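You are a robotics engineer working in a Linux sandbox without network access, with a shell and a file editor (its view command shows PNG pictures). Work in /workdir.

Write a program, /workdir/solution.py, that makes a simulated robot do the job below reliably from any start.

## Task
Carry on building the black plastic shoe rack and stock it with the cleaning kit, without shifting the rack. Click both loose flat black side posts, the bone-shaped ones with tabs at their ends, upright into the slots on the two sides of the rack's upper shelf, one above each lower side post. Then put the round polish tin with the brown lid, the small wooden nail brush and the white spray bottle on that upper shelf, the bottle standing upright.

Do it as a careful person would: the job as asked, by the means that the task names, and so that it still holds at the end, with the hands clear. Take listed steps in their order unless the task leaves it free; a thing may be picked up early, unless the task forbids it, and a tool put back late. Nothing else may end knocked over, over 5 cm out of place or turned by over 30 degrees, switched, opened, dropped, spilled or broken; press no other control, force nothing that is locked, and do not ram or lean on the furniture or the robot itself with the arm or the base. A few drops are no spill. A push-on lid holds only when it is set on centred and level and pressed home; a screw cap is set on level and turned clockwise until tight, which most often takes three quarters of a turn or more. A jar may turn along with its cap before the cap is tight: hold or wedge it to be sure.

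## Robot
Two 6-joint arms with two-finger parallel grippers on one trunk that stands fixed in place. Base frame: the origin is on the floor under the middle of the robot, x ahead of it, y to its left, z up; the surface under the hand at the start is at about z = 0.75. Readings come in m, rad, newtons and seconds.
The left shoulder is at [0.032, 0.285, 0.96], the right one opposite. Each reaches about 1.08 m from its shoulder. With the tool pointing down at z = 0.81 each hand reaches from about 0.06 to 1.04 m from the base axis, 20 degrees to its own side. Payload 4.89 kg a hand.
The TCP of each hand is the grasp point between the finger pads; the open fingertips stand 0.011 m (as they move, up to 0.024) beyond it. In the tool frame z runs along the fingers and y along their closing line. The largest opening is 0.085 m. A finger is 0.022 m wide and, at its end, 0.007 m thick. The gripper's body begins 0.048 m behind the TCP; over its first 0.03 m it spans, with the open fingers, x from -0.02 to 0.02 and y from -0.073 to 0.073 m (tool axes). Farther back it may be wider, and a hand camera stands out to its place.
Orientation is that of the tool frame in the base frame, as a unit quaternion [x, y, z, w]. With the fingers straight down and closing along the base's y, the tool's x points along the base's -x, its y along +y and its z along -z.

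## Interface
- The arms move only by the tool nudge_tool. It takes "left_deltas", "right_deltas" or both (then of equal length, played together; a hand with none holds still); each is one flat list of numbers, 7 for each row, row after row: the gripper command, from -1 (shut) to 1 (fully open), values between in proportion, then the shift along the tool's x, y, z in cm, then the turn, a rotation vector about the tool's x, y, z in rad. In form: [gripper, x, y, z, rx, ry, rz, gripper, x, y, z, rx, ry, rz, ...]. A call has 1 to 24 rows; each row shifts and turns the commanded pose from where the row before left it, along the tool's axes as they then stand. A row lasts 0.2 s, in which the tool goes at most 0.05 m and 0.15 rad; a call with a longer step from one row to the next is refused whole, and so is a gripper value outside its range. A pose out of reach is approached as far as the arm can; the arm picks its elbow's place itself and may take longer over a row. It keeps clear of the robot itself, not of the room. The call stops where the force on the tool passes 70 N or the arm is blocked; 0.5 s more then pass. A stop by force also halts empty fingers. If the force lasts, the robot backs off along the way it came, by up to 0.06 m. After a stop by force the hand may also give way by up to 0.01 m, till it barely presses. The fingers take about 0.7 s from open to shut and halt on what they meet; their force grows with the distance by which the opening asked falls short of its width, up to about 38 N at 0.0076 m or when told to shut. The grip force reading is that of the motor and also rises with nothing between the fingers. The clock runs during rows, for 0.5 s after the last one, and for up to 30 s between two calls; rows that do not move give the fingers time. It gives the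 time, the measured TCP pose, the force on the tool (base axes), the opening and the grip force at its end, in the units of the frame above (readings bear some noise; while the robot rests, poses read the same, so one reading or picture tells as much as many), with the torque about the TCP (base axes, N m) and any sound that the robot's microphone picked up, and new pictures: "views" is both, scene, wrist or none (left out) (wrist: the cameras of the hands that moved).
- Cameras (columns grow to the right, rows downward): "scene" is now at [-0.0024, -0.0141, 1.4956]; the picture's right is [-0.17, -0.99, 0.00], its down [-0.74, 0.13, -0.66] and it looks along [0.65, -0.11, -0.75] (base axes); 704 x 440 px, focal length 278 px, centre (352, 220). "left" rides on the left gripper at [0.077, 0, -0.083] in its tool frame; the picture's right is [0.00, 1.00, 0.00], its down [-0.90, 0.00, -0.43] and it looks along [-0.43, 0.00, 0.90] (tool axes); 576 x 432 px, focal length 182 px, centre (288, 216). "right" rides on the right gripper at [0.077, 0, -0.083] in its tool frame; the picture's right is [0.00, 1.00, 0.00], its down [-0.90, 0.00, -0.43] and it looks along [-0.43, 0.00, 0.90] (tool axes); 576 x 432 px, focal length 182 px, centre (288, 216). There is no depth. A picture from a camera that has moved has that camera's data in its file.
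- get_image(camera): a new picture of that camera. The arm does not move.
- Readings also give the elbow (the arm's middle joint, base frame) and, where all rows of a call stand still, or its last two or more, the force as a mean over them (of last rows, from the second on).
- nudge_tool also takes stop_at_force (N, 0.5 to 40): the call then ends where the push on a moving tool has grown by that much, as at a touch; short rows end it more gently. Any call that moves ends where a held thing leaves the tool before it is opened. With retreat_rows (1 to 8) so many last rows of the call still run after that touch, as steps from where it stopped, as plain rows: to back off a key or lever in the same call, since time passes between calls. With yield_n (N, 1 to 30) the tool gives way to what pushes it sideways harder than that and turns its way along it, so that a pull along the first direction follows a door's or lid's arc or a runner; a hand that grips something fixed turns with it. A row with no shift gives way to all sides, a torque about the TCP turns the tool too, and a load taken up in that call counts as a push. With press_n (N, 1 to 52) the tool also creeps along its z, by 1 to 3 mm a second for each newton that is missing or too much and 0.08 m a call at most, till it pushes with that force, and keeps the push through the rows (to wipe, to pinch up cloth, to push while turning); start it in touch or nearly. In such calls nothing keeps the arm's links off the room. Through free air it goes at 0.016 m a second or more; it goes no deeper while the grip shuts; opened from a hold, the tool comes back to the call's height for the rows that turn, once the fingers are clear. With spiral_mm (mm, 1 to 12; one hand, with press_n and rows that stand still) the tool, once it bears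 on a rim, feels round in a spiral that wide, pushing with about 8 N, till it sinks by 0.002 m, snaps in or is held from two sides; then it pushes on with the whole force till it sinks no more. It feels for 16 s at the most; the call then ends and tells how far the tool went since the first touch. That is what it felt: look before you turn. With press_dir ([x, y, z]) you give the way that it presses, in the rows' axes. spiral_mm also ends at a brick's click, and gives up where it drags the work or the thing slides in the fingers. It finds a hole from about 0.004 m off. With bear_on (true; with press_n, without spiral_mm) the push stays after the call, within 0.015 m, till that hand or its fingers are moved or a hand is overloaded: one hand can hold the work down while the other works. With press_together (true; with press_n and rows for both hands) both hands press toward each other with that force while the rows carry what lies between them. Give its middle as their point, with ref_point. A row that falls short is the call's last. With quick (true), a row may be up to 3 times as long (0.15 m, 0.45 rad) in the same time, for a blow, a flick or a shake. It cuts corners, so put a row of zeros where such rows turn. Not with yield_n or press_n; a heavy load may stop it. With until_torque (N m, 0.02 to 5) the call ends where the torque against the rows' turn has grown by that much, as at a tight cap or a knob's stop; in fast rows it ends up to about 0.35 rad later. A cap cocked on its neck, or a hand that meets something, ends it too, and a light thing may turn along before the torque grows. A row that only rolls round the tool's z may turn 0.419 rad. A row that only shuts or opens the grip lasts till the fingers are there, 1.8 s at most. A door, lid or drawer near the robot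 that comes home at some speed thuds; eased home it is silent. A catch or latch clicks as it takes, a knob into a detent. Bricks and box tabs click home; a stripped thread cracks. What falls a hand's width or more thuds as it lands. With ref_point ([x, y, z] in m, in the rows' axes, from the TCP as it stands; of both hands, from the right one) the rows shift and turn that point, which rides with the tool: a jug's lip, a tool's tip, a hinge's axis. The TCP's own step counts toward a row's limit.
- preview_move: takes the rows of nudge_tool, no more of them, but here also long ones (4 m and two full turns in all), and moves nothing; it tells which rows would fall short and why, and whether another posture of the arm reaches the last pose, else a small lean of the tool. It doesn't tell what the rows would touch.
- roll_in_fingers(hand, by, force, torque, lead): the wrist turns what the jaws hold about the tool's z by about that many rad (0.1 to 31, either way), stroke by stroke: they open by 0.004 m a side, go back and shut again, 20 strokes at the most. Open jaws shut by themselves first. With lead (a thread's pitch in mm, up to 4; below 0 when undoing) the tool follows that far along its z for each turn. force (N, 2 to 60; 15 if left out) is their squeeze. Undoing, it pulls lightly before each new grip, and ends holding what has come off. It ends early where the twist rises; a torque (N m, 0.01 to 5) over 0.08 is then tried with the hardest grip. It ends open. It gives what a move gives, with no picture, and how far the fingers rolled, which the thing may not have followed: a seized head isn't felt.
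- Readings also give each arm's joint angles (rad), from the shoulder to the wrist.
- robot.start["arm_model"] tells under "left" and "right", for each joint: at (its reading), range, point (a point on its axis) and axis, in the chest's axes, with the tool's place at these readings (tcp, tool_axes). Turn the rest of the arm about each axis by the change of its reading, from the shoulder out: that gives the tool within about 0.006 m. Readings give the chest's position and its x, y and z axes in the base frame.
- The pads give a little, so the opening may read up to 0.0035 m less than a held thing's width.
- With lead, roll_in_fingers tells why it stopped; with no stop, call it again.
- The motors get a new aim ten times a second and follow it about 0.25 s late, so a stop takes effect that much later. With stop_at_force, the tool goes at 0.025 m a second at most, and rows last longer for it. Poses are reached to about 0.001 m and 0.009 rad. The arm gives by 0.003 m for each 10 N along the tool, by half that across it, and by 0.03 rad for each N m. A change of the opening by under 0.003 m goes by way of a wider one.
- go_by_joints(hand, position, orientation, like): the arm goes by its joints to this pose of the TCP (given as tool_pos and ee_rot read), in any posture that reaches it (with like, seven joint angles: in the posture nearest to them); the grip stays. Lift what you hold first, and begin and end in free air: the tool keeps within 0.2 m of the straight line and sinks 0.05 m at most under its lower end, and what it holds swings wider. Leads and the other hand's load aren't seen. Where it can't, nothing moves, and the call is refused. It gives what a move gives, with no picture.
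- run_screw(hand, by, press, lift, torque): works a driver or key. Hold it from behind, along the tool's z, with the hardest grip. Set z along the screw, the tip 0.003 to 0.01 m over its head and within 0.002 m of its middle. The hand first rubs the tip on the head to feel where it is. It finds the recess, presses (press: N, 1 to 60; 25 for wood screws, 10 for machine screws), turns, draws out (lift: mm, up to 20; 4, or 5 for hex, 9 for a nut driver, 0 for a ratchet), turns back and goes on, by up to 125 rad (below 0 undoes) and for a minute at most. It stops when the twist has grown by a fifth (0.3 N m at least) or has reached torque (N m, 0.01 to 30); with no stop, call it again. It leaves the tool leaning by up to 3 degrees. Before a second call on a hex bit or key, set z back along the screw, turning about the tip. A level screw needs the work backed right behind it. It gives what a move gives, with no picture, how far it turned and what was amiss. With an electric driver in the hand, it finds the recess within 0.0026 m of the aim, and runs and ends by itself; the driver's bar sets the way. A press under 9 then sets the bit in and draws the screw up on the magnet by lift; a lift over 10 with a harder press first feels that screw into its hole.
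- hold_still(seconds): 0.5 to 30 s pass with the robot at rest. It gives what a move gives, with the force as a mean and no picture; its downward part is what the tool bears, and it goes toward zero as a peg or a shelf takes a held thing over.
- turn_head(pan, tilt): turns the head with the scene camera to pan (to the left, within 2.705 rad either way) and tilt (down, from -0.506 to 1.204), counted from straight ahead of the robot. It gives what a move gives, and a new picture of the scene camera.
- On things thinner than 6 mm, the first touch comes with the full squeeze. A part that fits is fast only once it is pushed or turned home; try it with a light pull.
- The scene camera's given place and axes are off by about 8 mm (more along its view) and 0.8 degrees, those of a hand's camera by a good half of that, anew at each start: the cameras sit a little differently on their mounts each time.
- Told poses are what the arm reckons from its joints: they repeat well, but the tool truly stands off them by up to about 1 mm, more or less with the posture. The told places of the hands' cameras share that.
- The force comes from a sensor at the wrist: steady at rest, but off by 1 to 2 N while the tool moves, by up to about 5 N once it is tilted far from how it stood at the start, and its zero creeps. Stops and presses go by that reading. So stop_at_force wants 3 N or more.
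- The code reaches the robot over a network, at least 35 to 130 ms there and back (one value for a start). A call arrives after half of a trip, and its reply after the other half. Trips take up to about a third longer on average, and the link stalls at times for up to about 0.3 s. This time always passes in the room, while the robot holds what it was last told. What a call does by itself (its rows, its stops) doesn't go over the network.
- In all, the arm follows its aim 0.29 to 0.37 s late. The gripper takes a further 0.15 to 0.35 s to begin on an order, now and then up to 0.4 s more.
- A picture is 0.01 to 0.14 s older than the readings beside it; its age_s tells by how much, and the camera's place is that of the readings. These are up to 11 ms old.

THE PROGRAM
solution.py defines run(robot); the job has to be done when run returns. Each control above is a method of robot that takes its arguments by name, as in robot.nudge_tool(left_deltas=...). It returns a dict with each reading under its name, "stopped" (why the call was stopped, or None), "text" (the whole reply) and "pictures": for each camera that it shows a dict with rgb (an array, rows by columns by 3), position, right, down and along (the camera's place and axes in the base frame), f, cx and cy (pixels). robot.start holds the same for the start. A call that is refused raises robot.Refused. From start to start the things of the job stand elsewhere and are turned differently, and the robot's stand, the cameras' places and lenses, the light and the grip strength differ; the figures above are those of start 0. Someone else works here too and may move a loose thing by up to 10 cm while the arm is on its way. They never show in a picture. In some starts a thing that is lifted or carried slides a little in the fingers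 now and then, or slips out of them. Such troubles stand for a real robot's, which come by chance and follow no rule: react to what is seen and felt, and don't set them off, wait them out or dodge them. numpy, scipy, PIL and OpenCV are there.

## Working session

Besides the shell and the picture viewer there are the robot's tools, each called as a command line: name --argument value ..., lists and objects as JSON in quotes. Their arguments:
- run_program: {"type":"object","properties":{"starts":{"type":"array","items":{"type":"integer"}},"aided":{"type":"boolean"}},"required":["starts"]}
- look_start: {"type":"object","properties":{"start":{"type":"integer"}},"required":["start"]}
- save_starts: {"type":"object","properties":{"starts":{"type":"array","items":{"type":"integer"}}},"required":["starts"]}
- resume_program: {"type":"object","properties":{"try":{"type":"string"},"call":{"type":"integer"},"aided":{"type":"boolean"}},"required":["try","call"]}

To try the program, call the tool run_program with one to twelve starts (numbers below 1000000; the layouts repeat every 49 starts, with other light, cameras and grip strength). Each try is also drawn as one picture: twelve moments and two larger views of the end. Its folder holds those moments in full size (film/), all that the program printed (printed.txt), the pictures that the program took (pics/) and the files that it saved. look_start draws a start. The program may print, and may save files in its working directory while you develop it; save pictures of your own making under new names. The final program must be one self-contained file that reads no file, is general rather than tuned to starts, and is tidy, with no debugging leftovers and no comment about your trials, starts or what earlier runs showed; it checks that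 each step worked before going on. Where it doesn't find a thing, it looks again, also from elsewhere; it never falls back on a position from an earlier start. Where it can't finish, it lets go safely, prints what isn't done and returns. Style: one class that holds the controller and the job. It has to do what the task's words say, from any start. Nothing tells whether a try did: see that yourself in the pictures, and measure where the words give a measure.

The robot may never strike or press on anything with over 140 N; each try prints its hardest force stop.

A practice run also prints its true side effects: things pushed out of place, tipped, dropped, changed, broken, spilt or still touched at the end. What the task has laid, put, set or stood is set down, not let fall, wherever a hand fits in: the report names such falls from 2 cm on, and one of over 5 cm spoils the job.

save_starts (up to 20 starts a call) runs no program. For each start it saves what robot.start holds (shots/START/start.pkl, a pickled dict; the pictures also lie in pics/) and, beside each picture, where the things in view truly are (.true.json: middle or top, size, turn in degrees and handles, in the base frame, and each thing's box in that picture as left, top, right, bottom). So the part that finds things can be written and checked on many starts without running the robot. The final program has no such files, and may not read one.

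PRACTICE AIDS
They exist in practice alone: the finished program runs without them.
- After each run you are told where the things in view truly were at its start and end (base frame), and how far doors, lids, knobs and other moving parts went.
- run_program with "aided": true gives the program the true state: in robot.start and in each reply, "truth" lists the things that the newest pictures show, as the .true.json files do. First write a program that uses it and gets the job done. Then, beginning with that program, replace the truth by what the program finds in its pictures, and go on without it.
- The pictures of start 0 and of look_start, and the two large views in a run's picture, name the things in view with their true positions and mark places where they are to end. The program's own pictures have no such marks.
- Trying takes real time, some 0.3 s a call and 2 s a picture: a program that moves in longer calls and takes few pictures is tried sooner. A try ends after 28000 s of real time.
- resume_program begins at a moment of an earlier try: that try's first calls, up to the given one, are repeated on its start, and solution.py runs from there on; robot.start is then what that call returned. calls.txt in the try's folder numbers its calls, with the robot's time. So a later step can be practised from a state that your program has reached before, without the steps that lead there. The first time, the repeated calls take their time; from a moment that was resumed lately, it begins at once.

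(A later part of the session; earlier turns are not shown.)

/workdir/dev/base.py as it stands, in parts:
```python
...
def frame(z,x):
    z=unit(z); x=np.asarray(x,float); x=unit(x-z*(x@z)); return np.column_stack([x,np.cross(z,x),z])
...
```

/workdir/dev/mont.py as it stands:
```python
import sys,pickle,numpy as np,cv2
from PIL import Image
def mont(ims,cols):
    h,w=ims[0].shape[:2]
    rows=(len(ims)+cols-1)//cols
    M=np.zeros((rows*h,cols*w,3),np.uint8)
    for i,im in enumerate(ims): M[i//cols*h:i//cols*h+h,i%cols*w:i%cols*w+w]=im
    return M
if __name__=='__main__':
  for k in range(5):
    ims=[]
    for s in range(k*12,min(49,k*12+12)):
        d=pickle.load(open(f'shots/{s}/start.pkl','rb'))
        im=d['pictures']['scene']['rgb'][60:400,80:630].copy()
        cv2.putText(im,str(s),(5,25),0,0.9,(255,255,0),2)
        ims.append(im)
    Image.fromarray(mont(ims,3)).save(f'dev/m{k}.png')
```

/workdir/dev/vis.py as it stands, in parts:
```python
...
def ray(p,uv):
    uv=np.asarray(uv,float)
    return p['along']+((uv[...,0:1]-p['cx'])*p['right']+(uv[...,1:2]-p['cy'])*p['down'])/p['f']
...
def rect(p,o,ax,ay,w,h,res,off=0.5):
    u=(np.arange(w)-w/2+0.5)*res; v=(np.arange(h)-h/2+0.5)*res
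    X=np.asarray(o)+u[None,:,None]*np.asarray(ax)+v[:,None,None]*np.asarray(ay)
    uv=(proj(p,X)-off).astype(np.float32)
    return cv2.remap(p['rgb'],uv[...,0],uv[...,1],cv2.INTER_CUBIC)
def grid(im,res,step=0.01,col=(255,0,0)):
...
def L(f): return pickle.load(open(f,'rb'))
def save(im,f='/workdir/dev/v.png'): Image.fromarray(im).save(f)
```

```bash
cd /workdir/dev && cat > t4.py <<'E'
from vis import *
d=L('../shots/0/start.pkl'); P=d['pictures']
p=L('../runs/008_start0/p_bo_top.pkl')
im=rect(P['scene'],[0.7,-0.15,0.75],[0,-1,0],[-1,0,0],950,600,0.002)
im2=rect(p,[0.7,-0.15,0.75],[0,-1,0],[-1,0,0],950,600,0.002)
save(np.vstack([grid(im,0.002,0.1),grid(im2,0.002,0.1)]))
def tri(a,ua,b,ub):
    da,db=ray(a,ua),ray(b,ub); t=np.linalg.lstsq(np.column_stack([da,-db]),b['position']-a['position'],rcond=None)[0]
    return a['position']+t[0]*da, b['position']+t[1]*db
a=L('../runs/004_start0/p_rack_a.pkl')
print('lily',tri(P['scene'],[182,174],a,[520,238]))
E
python3 t4.py
```

```text
lily (array([0.93408798, 0.49267296, 0.80179108]), array([0.93488951, 0.49341199, 0.80341277]))
```

View /workdir/dev/v.png

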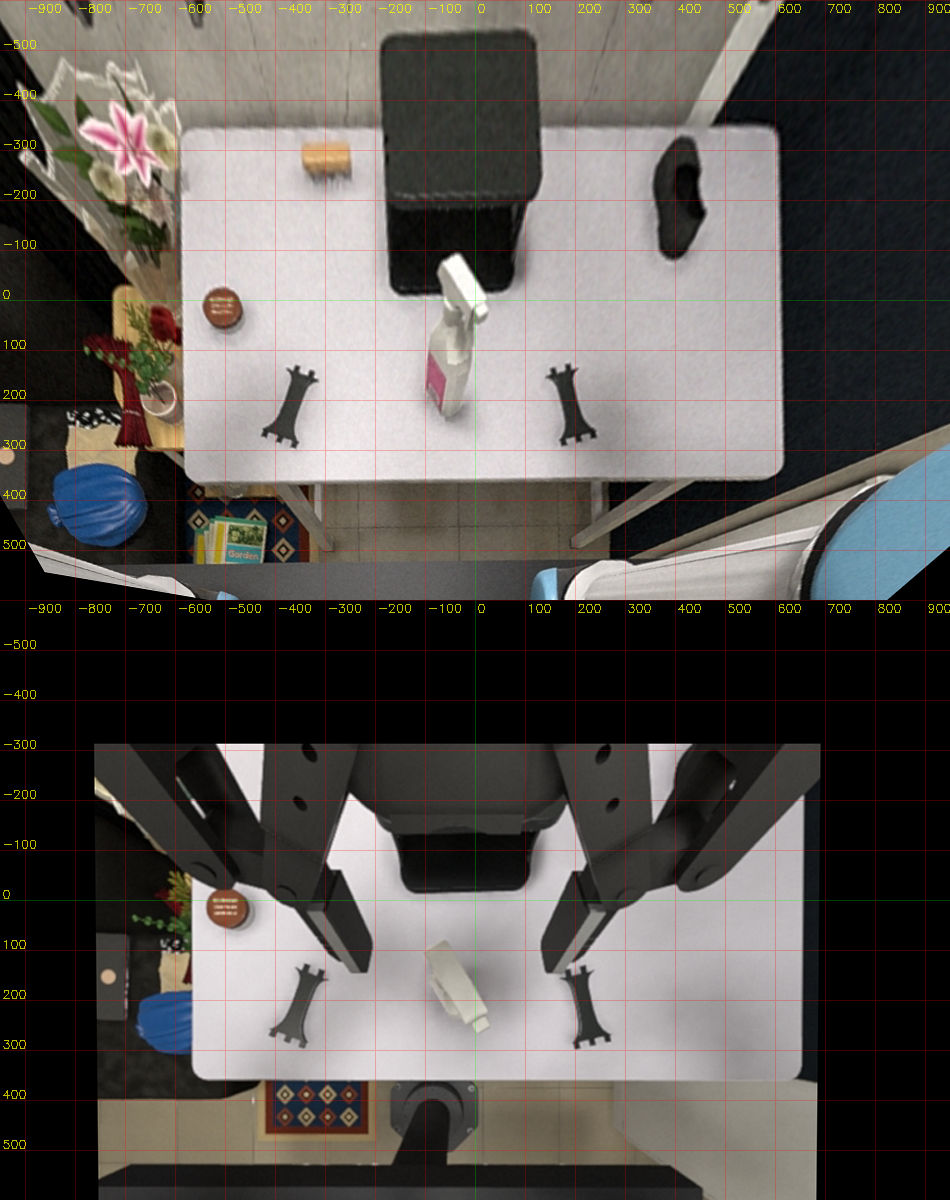

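```bash
mkdir -p /workdir/dev/src && cd /workdir/dev/src && cat > a_head.py <<'E'
"""Clicks two side posts into a shoe rack's upper shelf and stocks it with the cleaning kit.

Poses are 4x4 matrices in the base frame, lengths are in metres.  Things are found coarsely
by colour and then measured by fitting the outline of a shape model to a close picture.
"""
import itertools

import cv2
import numpy as np
from scipy.spatial.transform import Rotation

HANDS = ("left", "right")
SIDE = {"left": 1, "right": -1}
TABLE_Z = 0.75
SHELF_Z = TABLE_Z + 0.165
FULL_OPENING = 0.085

E
cat > b_geom.py <<'E'

# ---------------------------------------------------------------- poses

def pose(origin=(0, 0, 0), rotvec=(0, 0, 0)):
    result = np.eye(4)
    result[:3, :3] = Rotation.from_rotvec(rotvec).as_matrix()
    result[:3, 3] = origin
    return result


def shift(x=0.0, y=0.0, z=0.0):
    return pose((x, y, z))


def turn(x=0.0, y=0.0, z=0.0):
    """A turn by a rotation vector given in degrees."""
    return pose(rotvec=np.radians([x, y, z]))


def inverse(frame):
    return np.linalg.inv(frame)


def apply(frame, points):
    return np.asarray(points, float) @ frame[:3, :3].T + frame[:3, 3]


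def rotvec(frame):
    return Rotation.from_matrix(frame[..., :3, :3]).as_rotvec()


def heading(frame):
    """The direction of a frame's x axis on the table, in degrees."""
    return np.degrees(np.arctan2(frame[1, 0], frame[0, 0]))


def distance(a, b):
    return np.linalg.norm(a[:3, 3] - b[:3, 3])


def angle(a, b):
    return np.degrees(np.linalg.norm(rotvec(inverse(a) @ b)))


def pointing(yaw=0.0, lean=0.0, roll=0.0):
    """Fingers down with the camera behind them, leaning forward and sideways, facing yaw."""
    return turn(z=yaw) @ turn(x=roll) @ turn(y=180 - lean)


def sweep(start, goal, vias=(), winding=0, span=(0.0, 1.0), step=0.025):
    """Poses from start to goal by way of some points.

    The turn is made over the given span of the way, with so many extra turns about the vertical.
    """
    corners = np.array([start[:3, 3], *vias, goal[:3, 3]])
    along = np.concatenate([[0], np.cumsum(np.linalg.norm(np.diff(corners, axis=0), axis=1) + 1e-9)])
    change = Rotation.from_matrix(goal[:3, :3] @ start[:3, :3].T)
    _, _, z, w = change.as_quat(canonical=True)
    twist = 2 * np.arctan2(z, w) + 2 * np.pi * winding
    swing = (Rotation.from_rotvec([0, 0, -twist]) * change).as_rotvec()
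    fine = np.linspace(0, 1, 101)
    turned = np.clip((fine - span[0]) / (span[1] - span[0]), 0, 1)
    effort = np.hypot(fine * along[-1], turned * (abs(twist) + np.linalg.norm(swing)) * 0.3) 
    effort = np.concatenate([[0], np.cumsum(np.hypot(np.diff(fine) * along[-1], np.diff(turned) * (abs(twist) + np.linalg.norm(swing)) * 0.3))])
    done = np.interp(np.linspace(0, effort[-1], int(effort[-1] / step) + 2), effort, fine)
    turned = np.interp(done, fine, turned)[:, None]
    poses = np.tile(np.eye(4), (len(done), 1, 1))
    poses[:, :3, :3] = (Rotation.from_rotvec(turned * [0, 0, twist])
                        * Rotation.from_rotvec(turned * swing)).as_matrix() @ start[:3, :3]
    poses[:, :3, 3] = np.column_stack([np.interp(done * along[-1], along, c) for c in corners.T])
    return poses


# ---------------------------------------------------------------- the arms

JOINT_RANGE = np.array([[-2.9, -1.6, 0.22, -1.05, 0.2, -2.98], [2.9, 1.9, 2.75, 4.65, 2.9, 2.98]])
CAMERA_MOUNT = shift(0.077, 0, -0.0831) @ turn(y=-25.475) @ turn(z=90)


def fingertip(opening):
    """How far the fingertips stand beyond the tool point."""
    return 0.0243 - 0.0133 * (opening / FULL_OPENING) ** 2.2


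def hand_balls(opening):
    """Balls (x, y, z, radius) that enclose the hand, in the tool frame; the first four are the pads."""
    tip, half = fingertip(opening), opening / 2
    pairs = [(half + 0.003, tip - 0.009, 0.011), (half + 0.004, tip - 0.026, 0.012),
             (half + 0.013, tip - 0.048, 0.018), (0.03 + half * 0.55, -0.063, 0.023)]
    fingers = [(0, side * y, z, radius) for y, z, radius in pairs for side in (1, -1)]
    body = [(0, 0, z, 0.042) for z in (-0.088, -0.12, -0.16, -0.2, -0.24, -0.27)]
    return np.array(fingers + body + [(0.079, 0, -0.088, 0.027), (0.05, 0, -0.11, 0.022)])


def solve_arm(hand, poses):
    """Joint angles for some tool poses, and balls (x, y, z, radius) that enclose the arm there."""
    mirror = np.array([1, -SIDE[hand], 1])
    base, up = np.array([0.06, -0.42, 0.96]), np.array([0, 0, 1.0])
    x_axis, z_axis, point = (poses[:, :3, i] * mirror for i in (0, 2, 3))
    wrist = point - 0.242 * z_axis - base
    pan = np.arctan2(wrist[:, 1], wrist[:, 0]) - np.arcsin(
        np.minimum(1, 0.134 / np.hypot(wrist[:, 0], wrist[:, 1])))
    out = np.column_stack([np.cos(pan), np.sin(pan), 0 * pan])
    across = np.cross(up, out)
    bend = np.arccos(np.clip(np.sum(z_axis * across, 1), -0.9999, 0.9999))
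    link = np.cross(z_axis, across) / np.sin(bend)[:, None]
    hinge = wrist - 0.1 * link
    reach, height = np.sum(hinge * out, 1), hinge[:, 2]
    cosine = (reach ** 2 + height ** 2 - 0.425 ** 2 - 0.392 ** 2) / (2 * 0.425 * 0.392)
    elbow = np.arccos(np.clip(cosine, -1, 1)) - np.maximum(cosine - 1, 0)
    lift = np.arctan2(reach, height) - np.arctan2(0.392 * np.sin(elbow), 0.425 + 0.392 * np.cos(elbow))
    tip = (lift + elbow + np.arctan2(link[:, 2], np.sum(link * out, 1)) + 1.3) % (2 * np.pi) - 1.3
    roll = np.arctan2(np.sum(np.cross(x_axis, link) * z_axis, 1), -np.sum(link * x_axis, 1))
    knee = 0.425 * (np.sin(lift)[:, None] * out + np.cos(lift)[:, None] * up)
    balls = [(wrist - d * link, 0.046) for d in (0.05, 0.1, 0.135)]
    balls += [(hinge - d * across, 0.047) for d in (0.045, 0.09, 0.135, 0.165)]
    balls += [(t * knee + (1 - t) * (hinge - 0.134 * across), 0.052) for t in np.arange(1, 7) / 7]
    balls += [(knee, 0.07)] + [(t * knee + 0.138 * across, 0.07) for t in (1, 0.8, 0.6, 0.4)]
    balls = [np.column_stack([(centre + base) * mirror, np.full(len(pan), r)]) for centre, r in balls]
    return np.column_stack([pan, lift, elbow, tip, bend, roll]), np.stack(balls, 1)


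def place_balls(poses, balls):
    centres = np.einsum("nij,kj->nki", poses[:, :3, :3], balls[:, :3]) + poses[:, None, :3, 3]
    return np.concatenate([centres, np.broadcast_to(balls[:, 3:], centres.shape[:2] + (1,))], 2)


def gap_to_box(balls, frame, low, high):
    """Distance from each ball's surface to a box given by two corners in its own frame."""
    local = apply(inverse(frame), balls[..., :3])
    beyond = np.maximum(np.subtract(low, local), local - high)
    return np.linalg.norm(np.maximum(beyond, 0), axis=-1) + np.minimum(beyond.max(-1), 0) - balls[..., 3]

E
sed -i '/^    effort = np.hypot(fine/d' b_geom.py
cat > /workdir/dev/t5.py <<'E'
exec(open('src/a_head.py').read()+open('src/b_geom.py').read())
np.set_printoptions(precision=4,suppress=True)
print(CAMERA_MOUNT)
q,b=solve_arm('left',np.array([shift(0.79,0.12,0.87)@pointing(-90,np.degrees(1.2)),shift(0.489,0.193,0.82)@pointing(10,-np.degrees(0.44))]))
print(q); print(b[1])
print(fingertip(0.0424))
E
cd ..; python3 t5.py
```

```text
[[ 0.     -0.9028 -0.4301  0.077 ]
 [ 1.      0.      0.      0.    ]
 [ 0.     -0.4301  0.9028 -0.0831]
 [ 0.      0.      0.      1.    ]]
[[-0.082   0.873   1.4052  2.0706  0.3793 -1.7939]
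 [ 0.1382  0.427   1.8932  1.899   1.4394  0.2846]]
[[0.5453 0.2172 1.0594 0.046 ]
 [0.5001 0.2235 1.0798 0.046 ]
 [0.4685 0.2279 1.0941 0.046 ]
 [0.5063 0.268  1.0798 0.047 ]
 [0.5125 0.3126 1.0798 0.047 ]
 [0.5187 0.3572 1.0798 0.047 ]
 [0.5229 0.3869 1.0798 0.047 ]
 [0.478  0.3618 1.118  0.052 ]
 [0.4374 0.3675 1.1561 0.052 ]
 [0.3968 0.3731 1.1943 0.052 ]
 [0.3562 0.3788 1.2324 0.052 ]
 [0.3155 0.3844 1.2706 0.052 ]
 [0.2749 0.3901 1.3087 0.052 ]
 [0.2343 0.3957 1.3468 0.07  ]
 [0.2153 0.2591 1.3468 0.07  ]
 [0.1804 0.2639 1.2695 0.07  ]
 [0.1456 0.2688 1.1921 0.07  ]
 [0.1107 0.2736 1.1147 0.07  ]]
0.021420381938345164
```

```bash
cd /workdir/dev/src && cat > e_class_motion.py <<'E'

class ShoeRackJob:
    """The controller and the job.  A step that goes wrong raises RuntimeError and is tried again."""

    def __init__(self, robot):
        self.robot = robot
        self.state = robot.start
        self.random = np.random.default_rng(0)
        self.grip = dict.fromkeys(HANDS, 1.0)
        self.camera_error = {}
        self.things = {}
        self.fixtures = [(np.eye(4), (-0.3, -0.6, 0.0), (0.17, 0.6, 0.83))]
        self.held = {}
        self.table = None

    # ------------------------------------------------------------ readings and plain moves

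    def tool(self, hand):
        return pose(self.state[hand + "_tool_pos"], Rotation.from_quat(self.state[hand + "_ee_rot"]).as_rotvec())

    def opening(self, hand):
        return self.state[hand + "_opening"]

    def nudge(self, hand, rows, **options):
        """Plays rows of (shift in cm, turn in rad); returns why they were stopped, if they were."""
        for first in range(0, len(rows), 24):
            deltas = [float(v) for row in rows[first:first + 24] for v in (self.grip[hand], *row)]
            self.state = self.robot.nudge_tool(**{hand + "_deltas": deltas}, **options)
            if self.state["stopped"]:
                return self.state["stopped"]
        return None

    def follow(self, hand, poses, rest=2, **options):
        steps = inverse(poses[:-1]) @ poses[1:]
        rows = np.column_stack([100 * steps[:, :3, 3], rotvec(steps)])
        return self.nudge(hand, np.vstack([rows, np.zeros((rest, 6))]), **options)

    def set_grip(self, hand, opening):
        self.grip[hand] = float(np.clip(2 * opening / FULL_OPENING - 1, -1, 1))
        self.nudge(hand, np.zeros((1, 6)))

    def move(self, hand, goal, step=0.02, path=None):
        """Moves through free air, by default in a straight line, and checks that the hand got there."""
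        stopped = self.follow(hand, sweep(self.tool(hand), goal, step=step, **(path or {})))
        if stopped or distance(self.tool(hand), goal) > 0.006 or angle(self.tool(hand), goal) > 3:
            raise RuntimeError(f"the {hand} hand fell short: {stopped}")

    def feel(self, hand, goal, force=4.0, step=0.005):
        """Moves in a straight line till it touches something; tells whether it did."""
        return bool(self.follow(hand, sweep(self.tool(hand), goal, step=step), rest=0, stop_at_force=force))

    # ------------------------------------------------------------ planning

    def clearance(self, hand, poses, opening, load=None, ignore=(), landing=False):
        """For each pose the least gap of arm, hand and load to anything, or to a joint's limit.

        load is (name, pose in the tool frame).  When landing, pads and load may touch what is below.
        """
        joints, arm = solve_arm(hand, poses)
        own = hand_balls(opening)
        low = np.arange(len(own)) < 4
        if load:
            balls = BALLS[kind(load[0])]
            own = np.vstack([own, np.column_stack([apply(load[1], balls[:, :3]), balls[:, 3]])])
            low = np.concatenate([low, np.ones(len(balls), bool)])
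            ignore = (*ignore, load[0])
        balls = np.concatenate([place_balls(poses, own), arm], 1)
        high = balls[:, ~np.concatenate([low & landing, np.zeros(arm.shape[1], bool)])]
        gaps = [high[..., 2] - high[..., 3] - TABLE_Z,
                0.15 * (joints - JOINT_RANGE[0]) + 0.008, 0.15 * (JOINT_RANGE[1] - joints) + 0.008]
        gaps += [gap_to_box(balls[:, :-4], *box) for box in self.fixtures]
        for name, frame in self.things.items():
            if name not in ignore:
                on_top = name == "rack" and poses[:, 2, 3].min() > SHELF_Z
                gaps += [gap_to_box(high if on_top else balls, frame, *box) for box in BOXES[kind(name)]]
        other = HANDS[hand == "left"]
        there = self.tool(other)[None]
        others = np.vstack([place_balls(there, hand_balls(FULL_OPENING))[0, 4:], solve_arm(other, there)[1][0]])
        apart = np.linalg.norm(balls[:, ::2, None, :3] - others[::2, :3], axis=-1)
        gaps.append((apart - balls[:, ::2, 3:] - others[::2, 3]).min(2) - 0.04)
        return np.concatenate(gaps, 1).min(1)

    def route(self, hand, start, goal, opening, load=None):
        """Searches for a short path with room around it; returns arguments for sweep, or None."""
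        ends = self.clearance(hand, np.array([start, goal]), opening, load)
        least = min(0.012, ends.min() - 0.003)

        def cost(path):
            poses = sweep(start, goal, step=0.02, **path)
            gaps = self.clearance(hand, poses, opening, load)
            jumps = np.abs(np.diff(solve_arm(hand, poses)[0], axis=0)).max()
            fault = np.maximum(least - gaps, 0).sum() + max(jumps - 0.4, 0)
            return (0.02 * len(poses) + 60 * np.sum(np.maximum(0.045 - gaps, 0) ** 2)
                    + (10 + 10 * fault if fault else 0))

        a, b = start[:3, 3], goal[:3, 3]
        paths = [dict(winding=winding, span=span,
                      vias=np.array([[*(a + (b - a) * t)[:2], max(height, (a + (b - a) * t)[2])] for t in (0.1, 0.9)]))
                 for winding in (0, -1, 1) for span in ((0.0, 1.0), (0.25, 0.75)) for height in (0, 1.0, 1.1, 1.2)]
        costs = [cost(path) for path in paths]
        for attempt in range(400):
            best = int(np.argmin(costs))
            if attempt >= 60 and costs[best] < 10:
                break
            parent = paths[best] if attempt % 2 else paths[self.random.integers(24)]
            span = np.clip(np.add(parent["span"], self.random.normal(0, 0.15, 2)), (0, 0.55), (0.45, 1))
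            spread = self.random.choice([0.02, 0.05, 0.12])
            paths.append(dict(parent, span=span, vias=parent["vias"] + self.random.normal(0, spread, (2, 3))))
            costs.append(cost(paths[-1]))
        return paths[int(np.argmin(costs))] if min(costs) < 10 else None

    def travel(self, hand, goal):
        """Takes the hand and what it holds to a pose, around whatever stands in the way."""
        load = self.held.get(hand)
        path = self.route(hand, self.tool(hand), goal, self.opening(hand), load)
        if path is None:
            raise RuntimeError(f"no free path for the {hand} hand")
        self.move(hand, goal, step=0.025 if load else 0.04, path=path)

    def park(self, hand):
        self.travel(hand, shift(0.46, 0.4 * SIDE[hand], 1.18) @ pointing(-45 * SIDE[hand], 10))

E
cat > c_shapes_min.py <<'E'
BOXES = {
    "rack": [((-0.126, -0.127, -0.165), (0.126, 0.127, 0.0))],
    "post": [((-0.08, -0.039, -0.008), (0.08, 0.039, 0.0))],
    "tin": [((-0.039, -0.039, 0.0), (0.039, 0.039, 0.023))],
    "brush": [((-0.048, -0.018, 0.0), (0.048, 0.018, 0.034))],
    "bottle": [((-0.04, -0.026, 0.0), (0.04, 0.026, 0.17)), ((-0.058, -0.016, 0.17), (0.058, 0.016, 0.246))],
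}
BALLS = {}
def kind(name):
    return name.split()[-1]
E
cat > ../collect.py <<'E'
import pickle
def aim(cam, yaw, pitch=0.0):
    """tool pose whose camera is at cam, facing yaw, tilted pitch from straight down"""
    R=pointing(yaw,pitch-25.475); return pose(cam)@R@pose(-CAMERA_MOUNT[:3,3])
def run(robot):
    j=ShoeRackJob(robot); T={t['name']:t for t in robot.start['truth'] if 'centre' in t}
    out={}
    def pic(c,name):
        r=robot.get_image(camera=c); d=dict(r['pictures'][c]); d['truth']=r.get('truth'); d['cam']=c
        if c!='scene': d['opening']=j.opening(c)
        out[name]=d
    rc=np.array(T['middle rack shelf']['centre']); off=rc-[0.842,-0.127,0.906]
    j.things['rack']=shift(rc[0],rc[1],0.915)@turn(z=2)
    b=T['shoe cleaner spray bottle']; j.things['bottle']=shift(*b['centre'][:2],0.75)@turn(z=b['yaw'])@shift(0.007)
    br=T['nail brush']; j.things['brush']=shift(*br['centre'][:2],0.75)@turn(z=br['yaw'])
    j.things['tin']=shift(0.67+off[0],0.32+off[1],0.75)
    j.things['left post']=shift(0.489+off[0],0.193+off[1],0.7575)@turn(z=-20)
    j.things['right post']=shift(0.487+off[0],-0.365+off[1],0.7575)@turn(z=20)
    out['things']=dict(j.things)
    def go(h,goal,name):
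        if j.clearance(h,goal[None],j.opening(h))[0]<0.008: print('skip',name); return False
        try: j.travel(h,goal)
        except RuntimeError as e: print(name,e); return False
        pic(h,name); return True
    for h in HANDS: j.park(h)
    j.state=robot.turn_head(pan=-0.1,tilt=0.8)
    pic('scene','scene')
    for h in HANDS: pic(h,'home_'+h)
    for h in HANDS:
        P=j.things[h+' post']; y=heading(P); c=P[:3,3]
        go(h,aim(apply(P,[0.03,0,0.17]),y,0),h+'_post0')
        go(h,aim(apply(P,[0.03,0,0.13]),y+180-60*np.sign(y),-5) if 0 else aim(apply(P,[0,0.03*SIDE[h],0.15]),y+80*SIDE[h],5),h+'_post1')
        go(h,aim(apply(P,[0,0.06*SIDE[h],0.14]),y-80*SIDE[h],35),h+'_post2')
        go(h,P@shift(0.015,0,0.07)@pointing(0,18),h+'_post3')
        K=j.things['rack']; s=SIDE[h]
        go(h,aim(apply(K,[-0.13,0.13*s,0.2]),2-35*s,35),h+'_rack0')
        go(h,aim(apply(K,[-0.06,0.15*s,0.14]),2-80*s,35),h+'_rack1')
        if h=='left':
            go(h,aim(apply(j.things['tin'],[-0.03,0,0.17]),-10,20),'tin')
            go(h,aim(j.things['brush'][:3,3]+[-0.13,0.02,0.19],-10,45),'brush')
        B=j.things['bottle']
        for sg in (1,-1):
            cam=apply(B,[0,0.2*sg,0.36]); d=B[:3,3]-cam; yaw=np.degrees(np.arctan2(d[1],d[0]))
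            if abs((yaw+60*s+180)%360-180)<100 and go(h,aim(cam,yaw,45),h+'_bottle'): break
        for sg in (0,180):
            if abs((heading(B)+sg+30*s+180)%360-180)<90: go(h,B@turn(z=sg)@shift(0,0,0.235)@pointing(0,35)@shift(0,0,-0.085),h+'_bottlepre')
        j.park(h)
    pickle.dump(out,open('data.pkl','wb'))
E
cat a_head.py b_geom.py c_shapes_min.py e_class_motion.py ../collect.py > ../../solution.py
```

```text
(no output)
```

run_program --starts '[0,8]' --aided true

```text
start 0: the program ran to its end; ended at 96 s after 46 calls; force stops 0; side effects: none; picture: runs/011_start0/film.png
truly, at the start (base frame, m): middle rack shelf middle [0.842, -0.127, 0.906], turned -88.0 degrees; brown shoe polish tin middle [0.67, 0.32, 0.76], turned -90.0 degrees; middle rack shelf top [0.842, -0.127, 0.915], turned -88.0 degrees; nail brush middle [0.958, 0.113, 0.767], turned -87.0 degrees; shoe cleaner spray bottle middle [0.496, -0.115, 0.872], turned 30.0 degrees; spray trigger middle [0.473, -0.129, 0.948], turned to -0.0 degrees (shut 0.0, open 20.0); loose side post middle [0.489, 0.193, 0.754], turned -80.0 degrees
truly, at the end (base frame, m): middle rack shelf middle [0.842, -0.127, 0.906], turned -88.0 degrees; brown shoe polish tin middle [0.67, 0.32, 0.76], turned -90.0 degrees; middle rack shelf top [0.842, -0.127, 0.915], turned -88.0 degrees; nail brush middle [0.958, 0.113, 0.767], turned -87.0 degrees; shoe cleaner spray bottle middle [0.496, -0.115, 0.872], turned 30.0 degrees; spray trigger middle [0.473, -0.129, 0.948], turned to -0.0 degrees (shut 0.0, open 20.0); loose side post middle [0.487, -0.365, 0.754], turned 110.0 degrees
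truly, parts that move: spray trigger turns from 0 (shut) to 20 (open) degrees: -0 at the start, -0 to -0 on the way, -0 at the end

start 8: the program ran to its end; ended at 94 s after 46 calls; force stops 0; side effects: none; picture: runs/011_start8/film.png
truly, at the start (base frame, m): middle rack shelf middle [0.792, -0.077, 0.906], turned -88.0 degrees; brown shoe polish tin middle [0.62, 0.37, 0.76], turned -90.0 degrees; middle rack shelf top [0.792, -0.077, 0.915], turned -88.0 degrees; nail brush middle [0.656, 0.201, 0.767], turned 87.0 degrees; shoe cleaner spray bottle middle [0.521, -0.062, 0.872], turned -110.0 degrees; spray trigger middle [0.53, -0.037, 0.948], turned to -0.0 degrees (shut 0.0, open 20.0); lower side post middle [0.741, -0.2, 0.832], turned -88.0 degrees
truly, at the end (base frame, m): middle rack shelf middle [0.792, -0.077, 0.906], turned -88.0 degrees; brown shoe polish tin middle [0.62, 0.37, 0.76], turned -90.0 degrees; middle rack shelf top [0.792, -0.077, 0.915], turned -88.0 degrees; nail brush middle [0.656, 0.201, 0.767], turned 87.0 degrees; shoe cleaner spray bottle middle [0.521, -0.062, 0.872], turned -110.0 degrees; loose side post middle [0.437, -0.315, 0.754], turned 110.0 degrees; spray trigger middle [0.53, -0.037, 0.948], turned to -0.0 degrees (shut 0.0, open 20.0); brown polish lid middle [0.62, 0.37, 0.769], turned -90.0 degrees
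truly, parts that move: spray trigger turns from 0 (shut) to 20 (open) degrees: -0 at the start, -0 to -0 on the way, -0 at the end
```

run_program --starts '[1,3,11,13,15,17,21,23,41,45]' --aided true

```text
start 1: the program ran to its end; ended at 97 s after 46 calls; force stops 0; side effects: none; picture: runs/012_start1/film.png
truly, at the start (base frame, m): middle rack shelf middle [0.842, -0.077, 0.906], turned -88.0 degrees; brown shoe polish tin middle [0.67, 0.37, 0.76], turned -90.0 degrees; middle rack shelf top [0.842, -0.077, 0.915], turned -88.0 degrees; nail brush middle [0.93, 0.25, 0.767], turned -147.0 degrees; shoe cleaner spray bottle middle [0.483, 0.018, 0.872], turned 45.0 degrees; spray trigger middle [0.464, -0.001, 0.948], turned to -0.0 degrees (shut 0.0, open 20.0); lower side post middle [0.791, -0.2, 0.832], turned -88.0 degrees
truly, at the end (base frame, m): middle rack shelf middle [0.842, -0.077, 0.906], turned -88.0 degrees; brown shoe polish tin middle [0.67, 0.37, 0.76], turned -90.0 degrees; middle rack shelf top [0.842, -0.077, 0.915], turned -88.0 degrees; nail brush middle [0.93, 0.25, 0.767], turned -147.0 degrees; shoe cleaner spray bottle middle [0.483, 0.018, 0.872], turned 45.0 degrees; loose side post middle [0.487, -0.315, 0.754], turned 110.0 degrees
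truly, parts that move: spray trigger turns from 0 (shut) to 20 (open) degrees: -0 at the start, -0 to -0 on the way, -0 at the end

start 3: the program ran to its end; ended at 99 s after 46 calls; force stops 0; side effects: none; picture: runs/012_start3/film.png
truly, at the start (base frame, m): middle rack shelf middle [0.842, -0.077, 0.906], turned -88.0 degrees; brown shoe polish tin middle [0.67, 0.37, 0.76], turned -90.0 degrees; middle rack shelf top [0.842, -0.077, 0.915], turned -88.0 degrees; nail brush middle [0.971, 0.129, 0.767], turned -70.0 degrees; shoe cleaner spray bottle middle [0.391, -0.203, 0.872], turned -6.0 degrees; spray trigger middle [0.364, -0.2, 0.948], turned to -0.0 degrees (shut 0.0, open 20.0); loose side post middle [0.489, 0.243, 0.754], turned -80.0 degrees
truly, at the end (base frame, m): middle rack shelf middle [0.842, -0.077, 0.906], turned -88.0 degrees; brown shoe polish tin middle [0.67, 0.37, 0.76], turned -90.0 degrees; middle rack shelf top [0.842, -0.077, 0.915], turned -88.0 degrees; nail brush middle [0.971, 0.129, 0.767], turned -70.0 degrees; shoe cleaner spray bottle middle [0.391, -0.203, 0.872], turned -6.0 degrees; spray trigger middle [0.364, -0.2, 0.948], turned to -0.0 degrees (shut 0.0, open 20.0); loose side post middle [0.487, -0.315, 0.754], turned 110.0 degrees
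truly, parts that move: spray trigger turns from 0 (shut) to 20 (open) degrees: -0 at the start, -0 to -0 on the way, -0 at the end

start 11: the program ran to its end; ended at 96 s after 46 calls; force stops 0; side effects: none; picture: runs/012_start11/film.png
truly, at the start (base frame, m): middle rack shelf middle [0.792, -0.077, 0.906], turned -88.0 degrees; brown shoe polish tin middle [0.62, 0.37, 0.76], turned -90.0 degrees; middle rack shelf top [0.792, -0.077, 0.915], turned -88.0 degrees; nail brush middle [0.846, 0.253, 0.767], turned -75.0 degrees; shoe cleaner spray bottle middle [0.518, 0.018, 0.872], turned -130.0 degrees; spray trigger middle [0.535, 0.039, 0.948], turned to -0.0 degrees (shut 0.0, open 20.0); lower side post middle [0.741, -0.2, 0.832], turned -88.0 degrees
truly, at the end (base frame, m): middle rack shelf middle [0.792, -0.077, 0.906], turned -88.0 degrees; brown shoe polish tin middle [0.62, 0.37, 0.76], turned -90.0 degrees; middle rack shelf top [0.792, -0.077, 0.915], turned -88.0 degrees; nail brush middle [0.846, 0.253, 0.767], turned -75.0 degrees; shoe cleaner spray bottle middle [0.518, 0.018, 0.872], turned -130.0 degrees; spray trigger middle [0.535, 0.039, 0.948], turned to -0.0 degrees (shut 0.0, open 20.0); loose side post middle [0.437, -0.315, 0.754], turned 110.0 degrees; brown polish lid middle [0.62, 0.37, 0.769], turned -90.0 degrees
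truly, parts that move: spray trigger turns from 0 (shut) to 20 (open) degrees: -0 at the start, -0 to -0 on the way, -0 at the end

start 13: the program ran to its end; ended at 86 s after 42 calls; force stops 0; side effects: none; picture: runs/012_start13/film.png
truly, at the start (base frame, m): middle rack shelf middle [0.892, -0.127, 0.906], turned -88.0 degrees; brown shoe polish tin middle [0.72, 0.32, 0.76], turned -90.0 degrees; middle rack shelf top [0.892, -0.127, 0.915], turned -88.0 degrees; nail brush middle [0.732, 0.218, 0.767], turned -176.0 degrees; shoe cleaner spray bottle middle [0.724, 0.062, 0.872], turned -154.0 degrees
truly, at the end (base frame, m): middle rack shelf middle [0.892, -0.127, 0.906], turned -88.0 degrees; brown shoe polish tin middle [0.72, 0.32, 0.76], turned -90.0 degrees; middle rack shelf top [0.892, -0.127, 0.915], turned -88.0 degrees; nail brush middle [0.732, 0.218, 0.767], turned -176.0 degrees; shoe cleaner spray bottle middle [0.724, 0.062, 0.872], turned -154.0 degrees; loose side post middle [0.537, -0.365, 0.754], turned 110.0 degrees
truly, parts that move: spray trigger turns from 0 (shut) to 20 (open) degrees: -0 at the start, -0 to -0 on the way, -0 at the end
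skip left_rack0
skip left_rack1

start 15: the program ran to its end; ended at 94 s after 46 calls; force stops 0; side effects: none; picture: runs/012_start15/film.png
truly, at the start (base frame, m): middle rack shelf middle [0.842, -0.077, 0.906], turned -88.0 degrees; brown shoe polish tin middle [0.67, 0.37, 0.76], turned -90.0 degrees; middle rack shelf top [0.842, -0.077, 0.915], turned -88.0 degrees; nail brush middle [0.816, 0.158, 0.767], turned -163.0 degrees; shoe cleaner spray bottle middle [0.437, -0.07, 0.872], turned 141.0 degrees; spray trigger middle [0.457, -0.087, 0.948], turned to -0.0 degrees (shut 0.0, open 20.0); lower side post middle [0.791, -0.2, 0.832], turned -88.0 degrees
truly, at the end (base frame, m): middle rack shelf middle [0.842, -0.077, 0.906], turned -88.0 degrees; brown shoe polish tin middle [0.67, 0.37, 0.76], turned -90.0 degrees; middle rack shelf top [0.842, -0.077, 0.915], turned -88.0 degrees; nail brush middle [0.816, 0.158, 0.767], turned -163.0 degrees; shoe cleaner spray bottle middle [0.437, -0.07, 0.872], turned 141.0 degrees; spray trigger middle [0.457, -0.087, 0.948], turned to -0.0 degrees (shut 0.0, open 20.0); loose side post middle [0.487, -0.315, 0.754], turned 110.0 degrees
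truly, parts that move: spray trigger turns from 0 (shut) to 20 (open) degrees: -0 at the start, -0 to -0 on the way, -0 at the end

start 17: the program ran to its end; ended at 98 s after 46 calls; force stops 0; side effects: none; picture: runs/012_start17/film.png
truly, at the start (base frame, m): middle rack shelf middle [0.842, -0.127, 0.906], turned -88.0 degrees; brown shoe polish tin middle [0.67, 0.32, 0.76], turned -90.0 degrees; middle rack shelf top [0.842, -0.127, 0.915], turned -88.0 degrees; nail brush middle [0.759, 0.336, 0.767], turned 103.0 degrees; shoe cleaner spray bottle middle [0.434, -0.204, 0.872], turned 135.0 degrees; spray trigger middle [0.453, -0.222, 0.948], turned to -0.0 degrees (shut 0.0, open 20.0); loose side post middle [0.487, -0.365, 0.754], turned 110.0 degrees
truly, at the end (base frame, m): middle rack shelf middle [0.842, -0.127, 0.906], turned -88.0 degrees; brown shoe polish tin middle [0.67, 0.32, 0.76], turned -90.0 degrees; middle rack shelf top [0.842, -0.127, 0.915], turned -88.0 degrees; nail brush middle [0.775, 0.274, 0.767], turned 102.0 degrees; shoe cleaner spray bottle middle [0.434, -0.204, 0.872], turned 135.0 degrees; spray trigger middle [0.453, -0.222, 0.948], turned to -0.0 degrees (shut 0.0, open 20.0); loose side post middle [0.487, -0.365, 0.754], turned 110.0 degrees
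truly, parts that move: spray trigger turns from 0 (shut) to 20 (open) degrees: -0 at the start, -0 to -0 on the way, -0 at the end

start 21: the program ran to its end; ended at 94 s after 46 calls; force stops 0; side effects: none; picture: runs/012_start21/film.png
truly, at the start (base frame, m): middle rack shelf middle [0.892, -0.027, 0.906], turned -88.0 degrees; brown shoe polish tin middle [0.72, 0.42, 0.76], turned -90.0 degrees; middle rack shelf top [0.892, -0.027, 0.915], turned -88.0 degrees; nail brush middle [0.712, 0.289, 0.767], turned -158.0 degrees; shoe cleaner spray bottle middle [0.518, 0.154, 0.872], turned 149.0 degrees; spray trigger middle [0.541, 0.14, 0.948], turned to -0.0 degrees (shut 0.0, open 20.0)
truly, at the end (base frame, m): middle rack shelf middle [0.892, -0.027, 0.906], turned -88.0 degrees; brown shoe polish tin middle [0.72, 0.42, 0.76], turned -90.0 degrees; middle rack shelf top [0.892, -0.027, 0.915], turned -88.0 degrees; nail brush middle [0.712, 0.289, 0.767], turned -158.0 degrees; shoe cleaner spray bottle middle [0.518, 0.154, 0.872], turned 149.0 degrees; spray trigger middle [0.541, 0.14, 0.948], turned to -0.0 degrees (shut 0.0, open 20.0); loose side post middle [0.539, 0.293, 0.754], turned -80.0 degrees
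truly, parts that move: spray trigger turns from 0 (shut) to 20 (open) degrees: -0 at the start, -0 to -0 on the way, -0 at the end

start 23: the program ran to its end; ended at 92 s after 44 calls; force stops 0; side effects: none; picture: runs/012_start23/film.png
truly, at the start (base frame, m): middle rack shelf middle [0.842, -0.027, 0.906], turned -88.0 degrees; brown shoe polish tin middle [0.67, 0.42, 0.76], turned -90.0 degrees; middle rack shelf top [0.842, -0.027, 0.915], turned -88.0 degrees; nail brush middle [0.946, 0.174, 0.767], turned 50.0 degrees; shoe cleaner spray bottle middle [0.384, -0.039, 0.872], turned -116.0 degrees; spray trigger middle [0.395, -0.016, 0.948], turned to -0.0 degrees (shut 0.0, open 20.0); lower side post middle [0.791, -0.15, 0.832], turned -88.0 degrees; loose side post middle [0.487, -0.265, 0.754], turned 110.0 degrees
truly, at the end (base frame, m): middle rack shelf middle [0.842, -0.027, 0.906], turned -88.0 degrees; brown shoe polish tin middle [0.67, 0.42, 0.76], turned -90.0 degrees; middle rack shelf top [0.842, -0.027, 0.915], turned -88.0 degrees; nail brush middle [0.946, 0.174, 0.767], turned 50.0 degrees; shoe cleaner spray bottle middle [0.384, -0.039, 0.872], turned -116.0 degrees; loose side post middle [0.489, 0.293, 0.754], turned -80.0 degrees; loose side post middle [0.487, -0.265, 0.754], turned 110.0 degrees
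truly, parts that move: spray trigger turns from 0 (shut) to 20 (open) degrees: -0 at the start, -0 to -0 on the way, -0 at the end
skip brush

start 41: the program ran to its end; ended at 96 s after 44 calls; force stops 0; side effects: none; picture: runs/012_start41/film.png
truly, at the start (base frame, m): middle rack shelf middle [0.892, -0.077, 0.906], turned -88.0 degrees; brown shoe polish tin middle [0.72, 0.37, 0.76], turned -90.0 degrees; middle rack shelf top [0.892, -0.077, 0.915], turned -88.0 degrees; nail brush middle [1.044, 0.206, 0.767], turned 146.0 degrees; shoe cleaner spray bottle middle [0.677, -0.164, 0.872], turned -119.0 degrees; spray trigger middle [0.69, -0.141, 0.948], turned to -0.0 degrees (shut 0.0, open 20.0)
truly, at the end (base frame, m): middle rack shelf middle [0.892, -0.077, 0.906], turned -88.0 degrees; brown shoe polish tin middle [0.72, 0.37, 0.76], turned -90.0 degrees; middle rack shelf top [0.892, -0.077, 0.915], turned -88.0 degrees; nail brush middle [1.044, 0.206, 0.767], turned 146.0 degrees; shoe cleaner spray bottle middle [0.677, -0.164, 0.872], turned -119.0 degrees; spray trigger middle [0.69, -0.141, 0.948], turned to -0.0 degrees (shut 0.0, open 20.0); loose side post middle [0.537, -0.315, 0.754], turned 110.0 degrees
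truly, parts that move: spray trigger turns from 0 (shut) to 20 (open) degrees: -0 at the start, -0 to -0 on the way, -0 at the end
skip right_post0

start 45: the program ran to its end; ended at 98 s after 46 calls; force stops 0; side effects: none; picture: runs/012_start45/film.png
truly, at the start (base frame, m): middle rack shelf middle [0.842, -0.077, 0.906], turned -88.0 degrees; brown shoe polish tin middle [0.67, 0.37, 0.76], turned -90.0 degrees; middle rack shelf top [0.842, -0.077, 0.915], turned -88.0 degrees; nail brush middle [0.678, 0.19, 0.767], turned -180.0 degrees; shoe cleaner spray bottle middle [0.397, -0.209, 0.872], turned -170.0 degrees; spray trigger middle [0.423, -0.204, 0.948], turned to -0.0 degrees (shut 0.0, open 20.0); lower side post middle [0.791, -0.2, 0.832], turned -88.0 degrees
truly, at the end (base frame, m): middle rack shelf middle [0.842, -0.077, 0.906], turned -88.0 degrees; brown shoe polish tin middle [0.67, 0.37, 0.76], turned -90.0 degrees; middle rack shelf top [0.842, -0.077, 0.915], turned -88.0 degrees; nail brush middle [0.678, 0.19, 0.767], turned -180.0 degrees; shoe cleaner spray bottle middle [0.397, -0.209, 0.872], turned -170.0 degrees; spray trigger middle [0.423, -0.204, 0.948], turned to -0.0 degrees (shut 0.0, open 20.0); loose side post middle [0.487, -0.315, 0.754], turned 110.0 degrees
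truly, parts that move: spray trigger turns from 0 (shut) to 20 (open) degrees: -0 at the start, -0 to -0 on the way, -0 at the end
```

```bash
cd /workdir; cat runs/01[12]_*/printed.txt; python3 - <<'E'
import pickle,sys,cv2,numpy as np
sys.path.insert(0,'dev')
from mont import mont
from PIL import Image
d=pickle.load(open('runs/012_start11/data.pkl','rb'))
ims=[]
for k,v in d.items():
    if k=='things': continue
    im=cv2.resize(v['rgb'],(384,288),interpolation=cv2.INTER_AREA); cv2.putText(im,k,(3,14),0,0.5,(255,0,0),1); ims.append(im)
Image.fromarray(mont(ims,5)).save('dev/v.png')
E
```

```text
skip left_rack0
skip left_rack1
skip brush
skip right_post0
```

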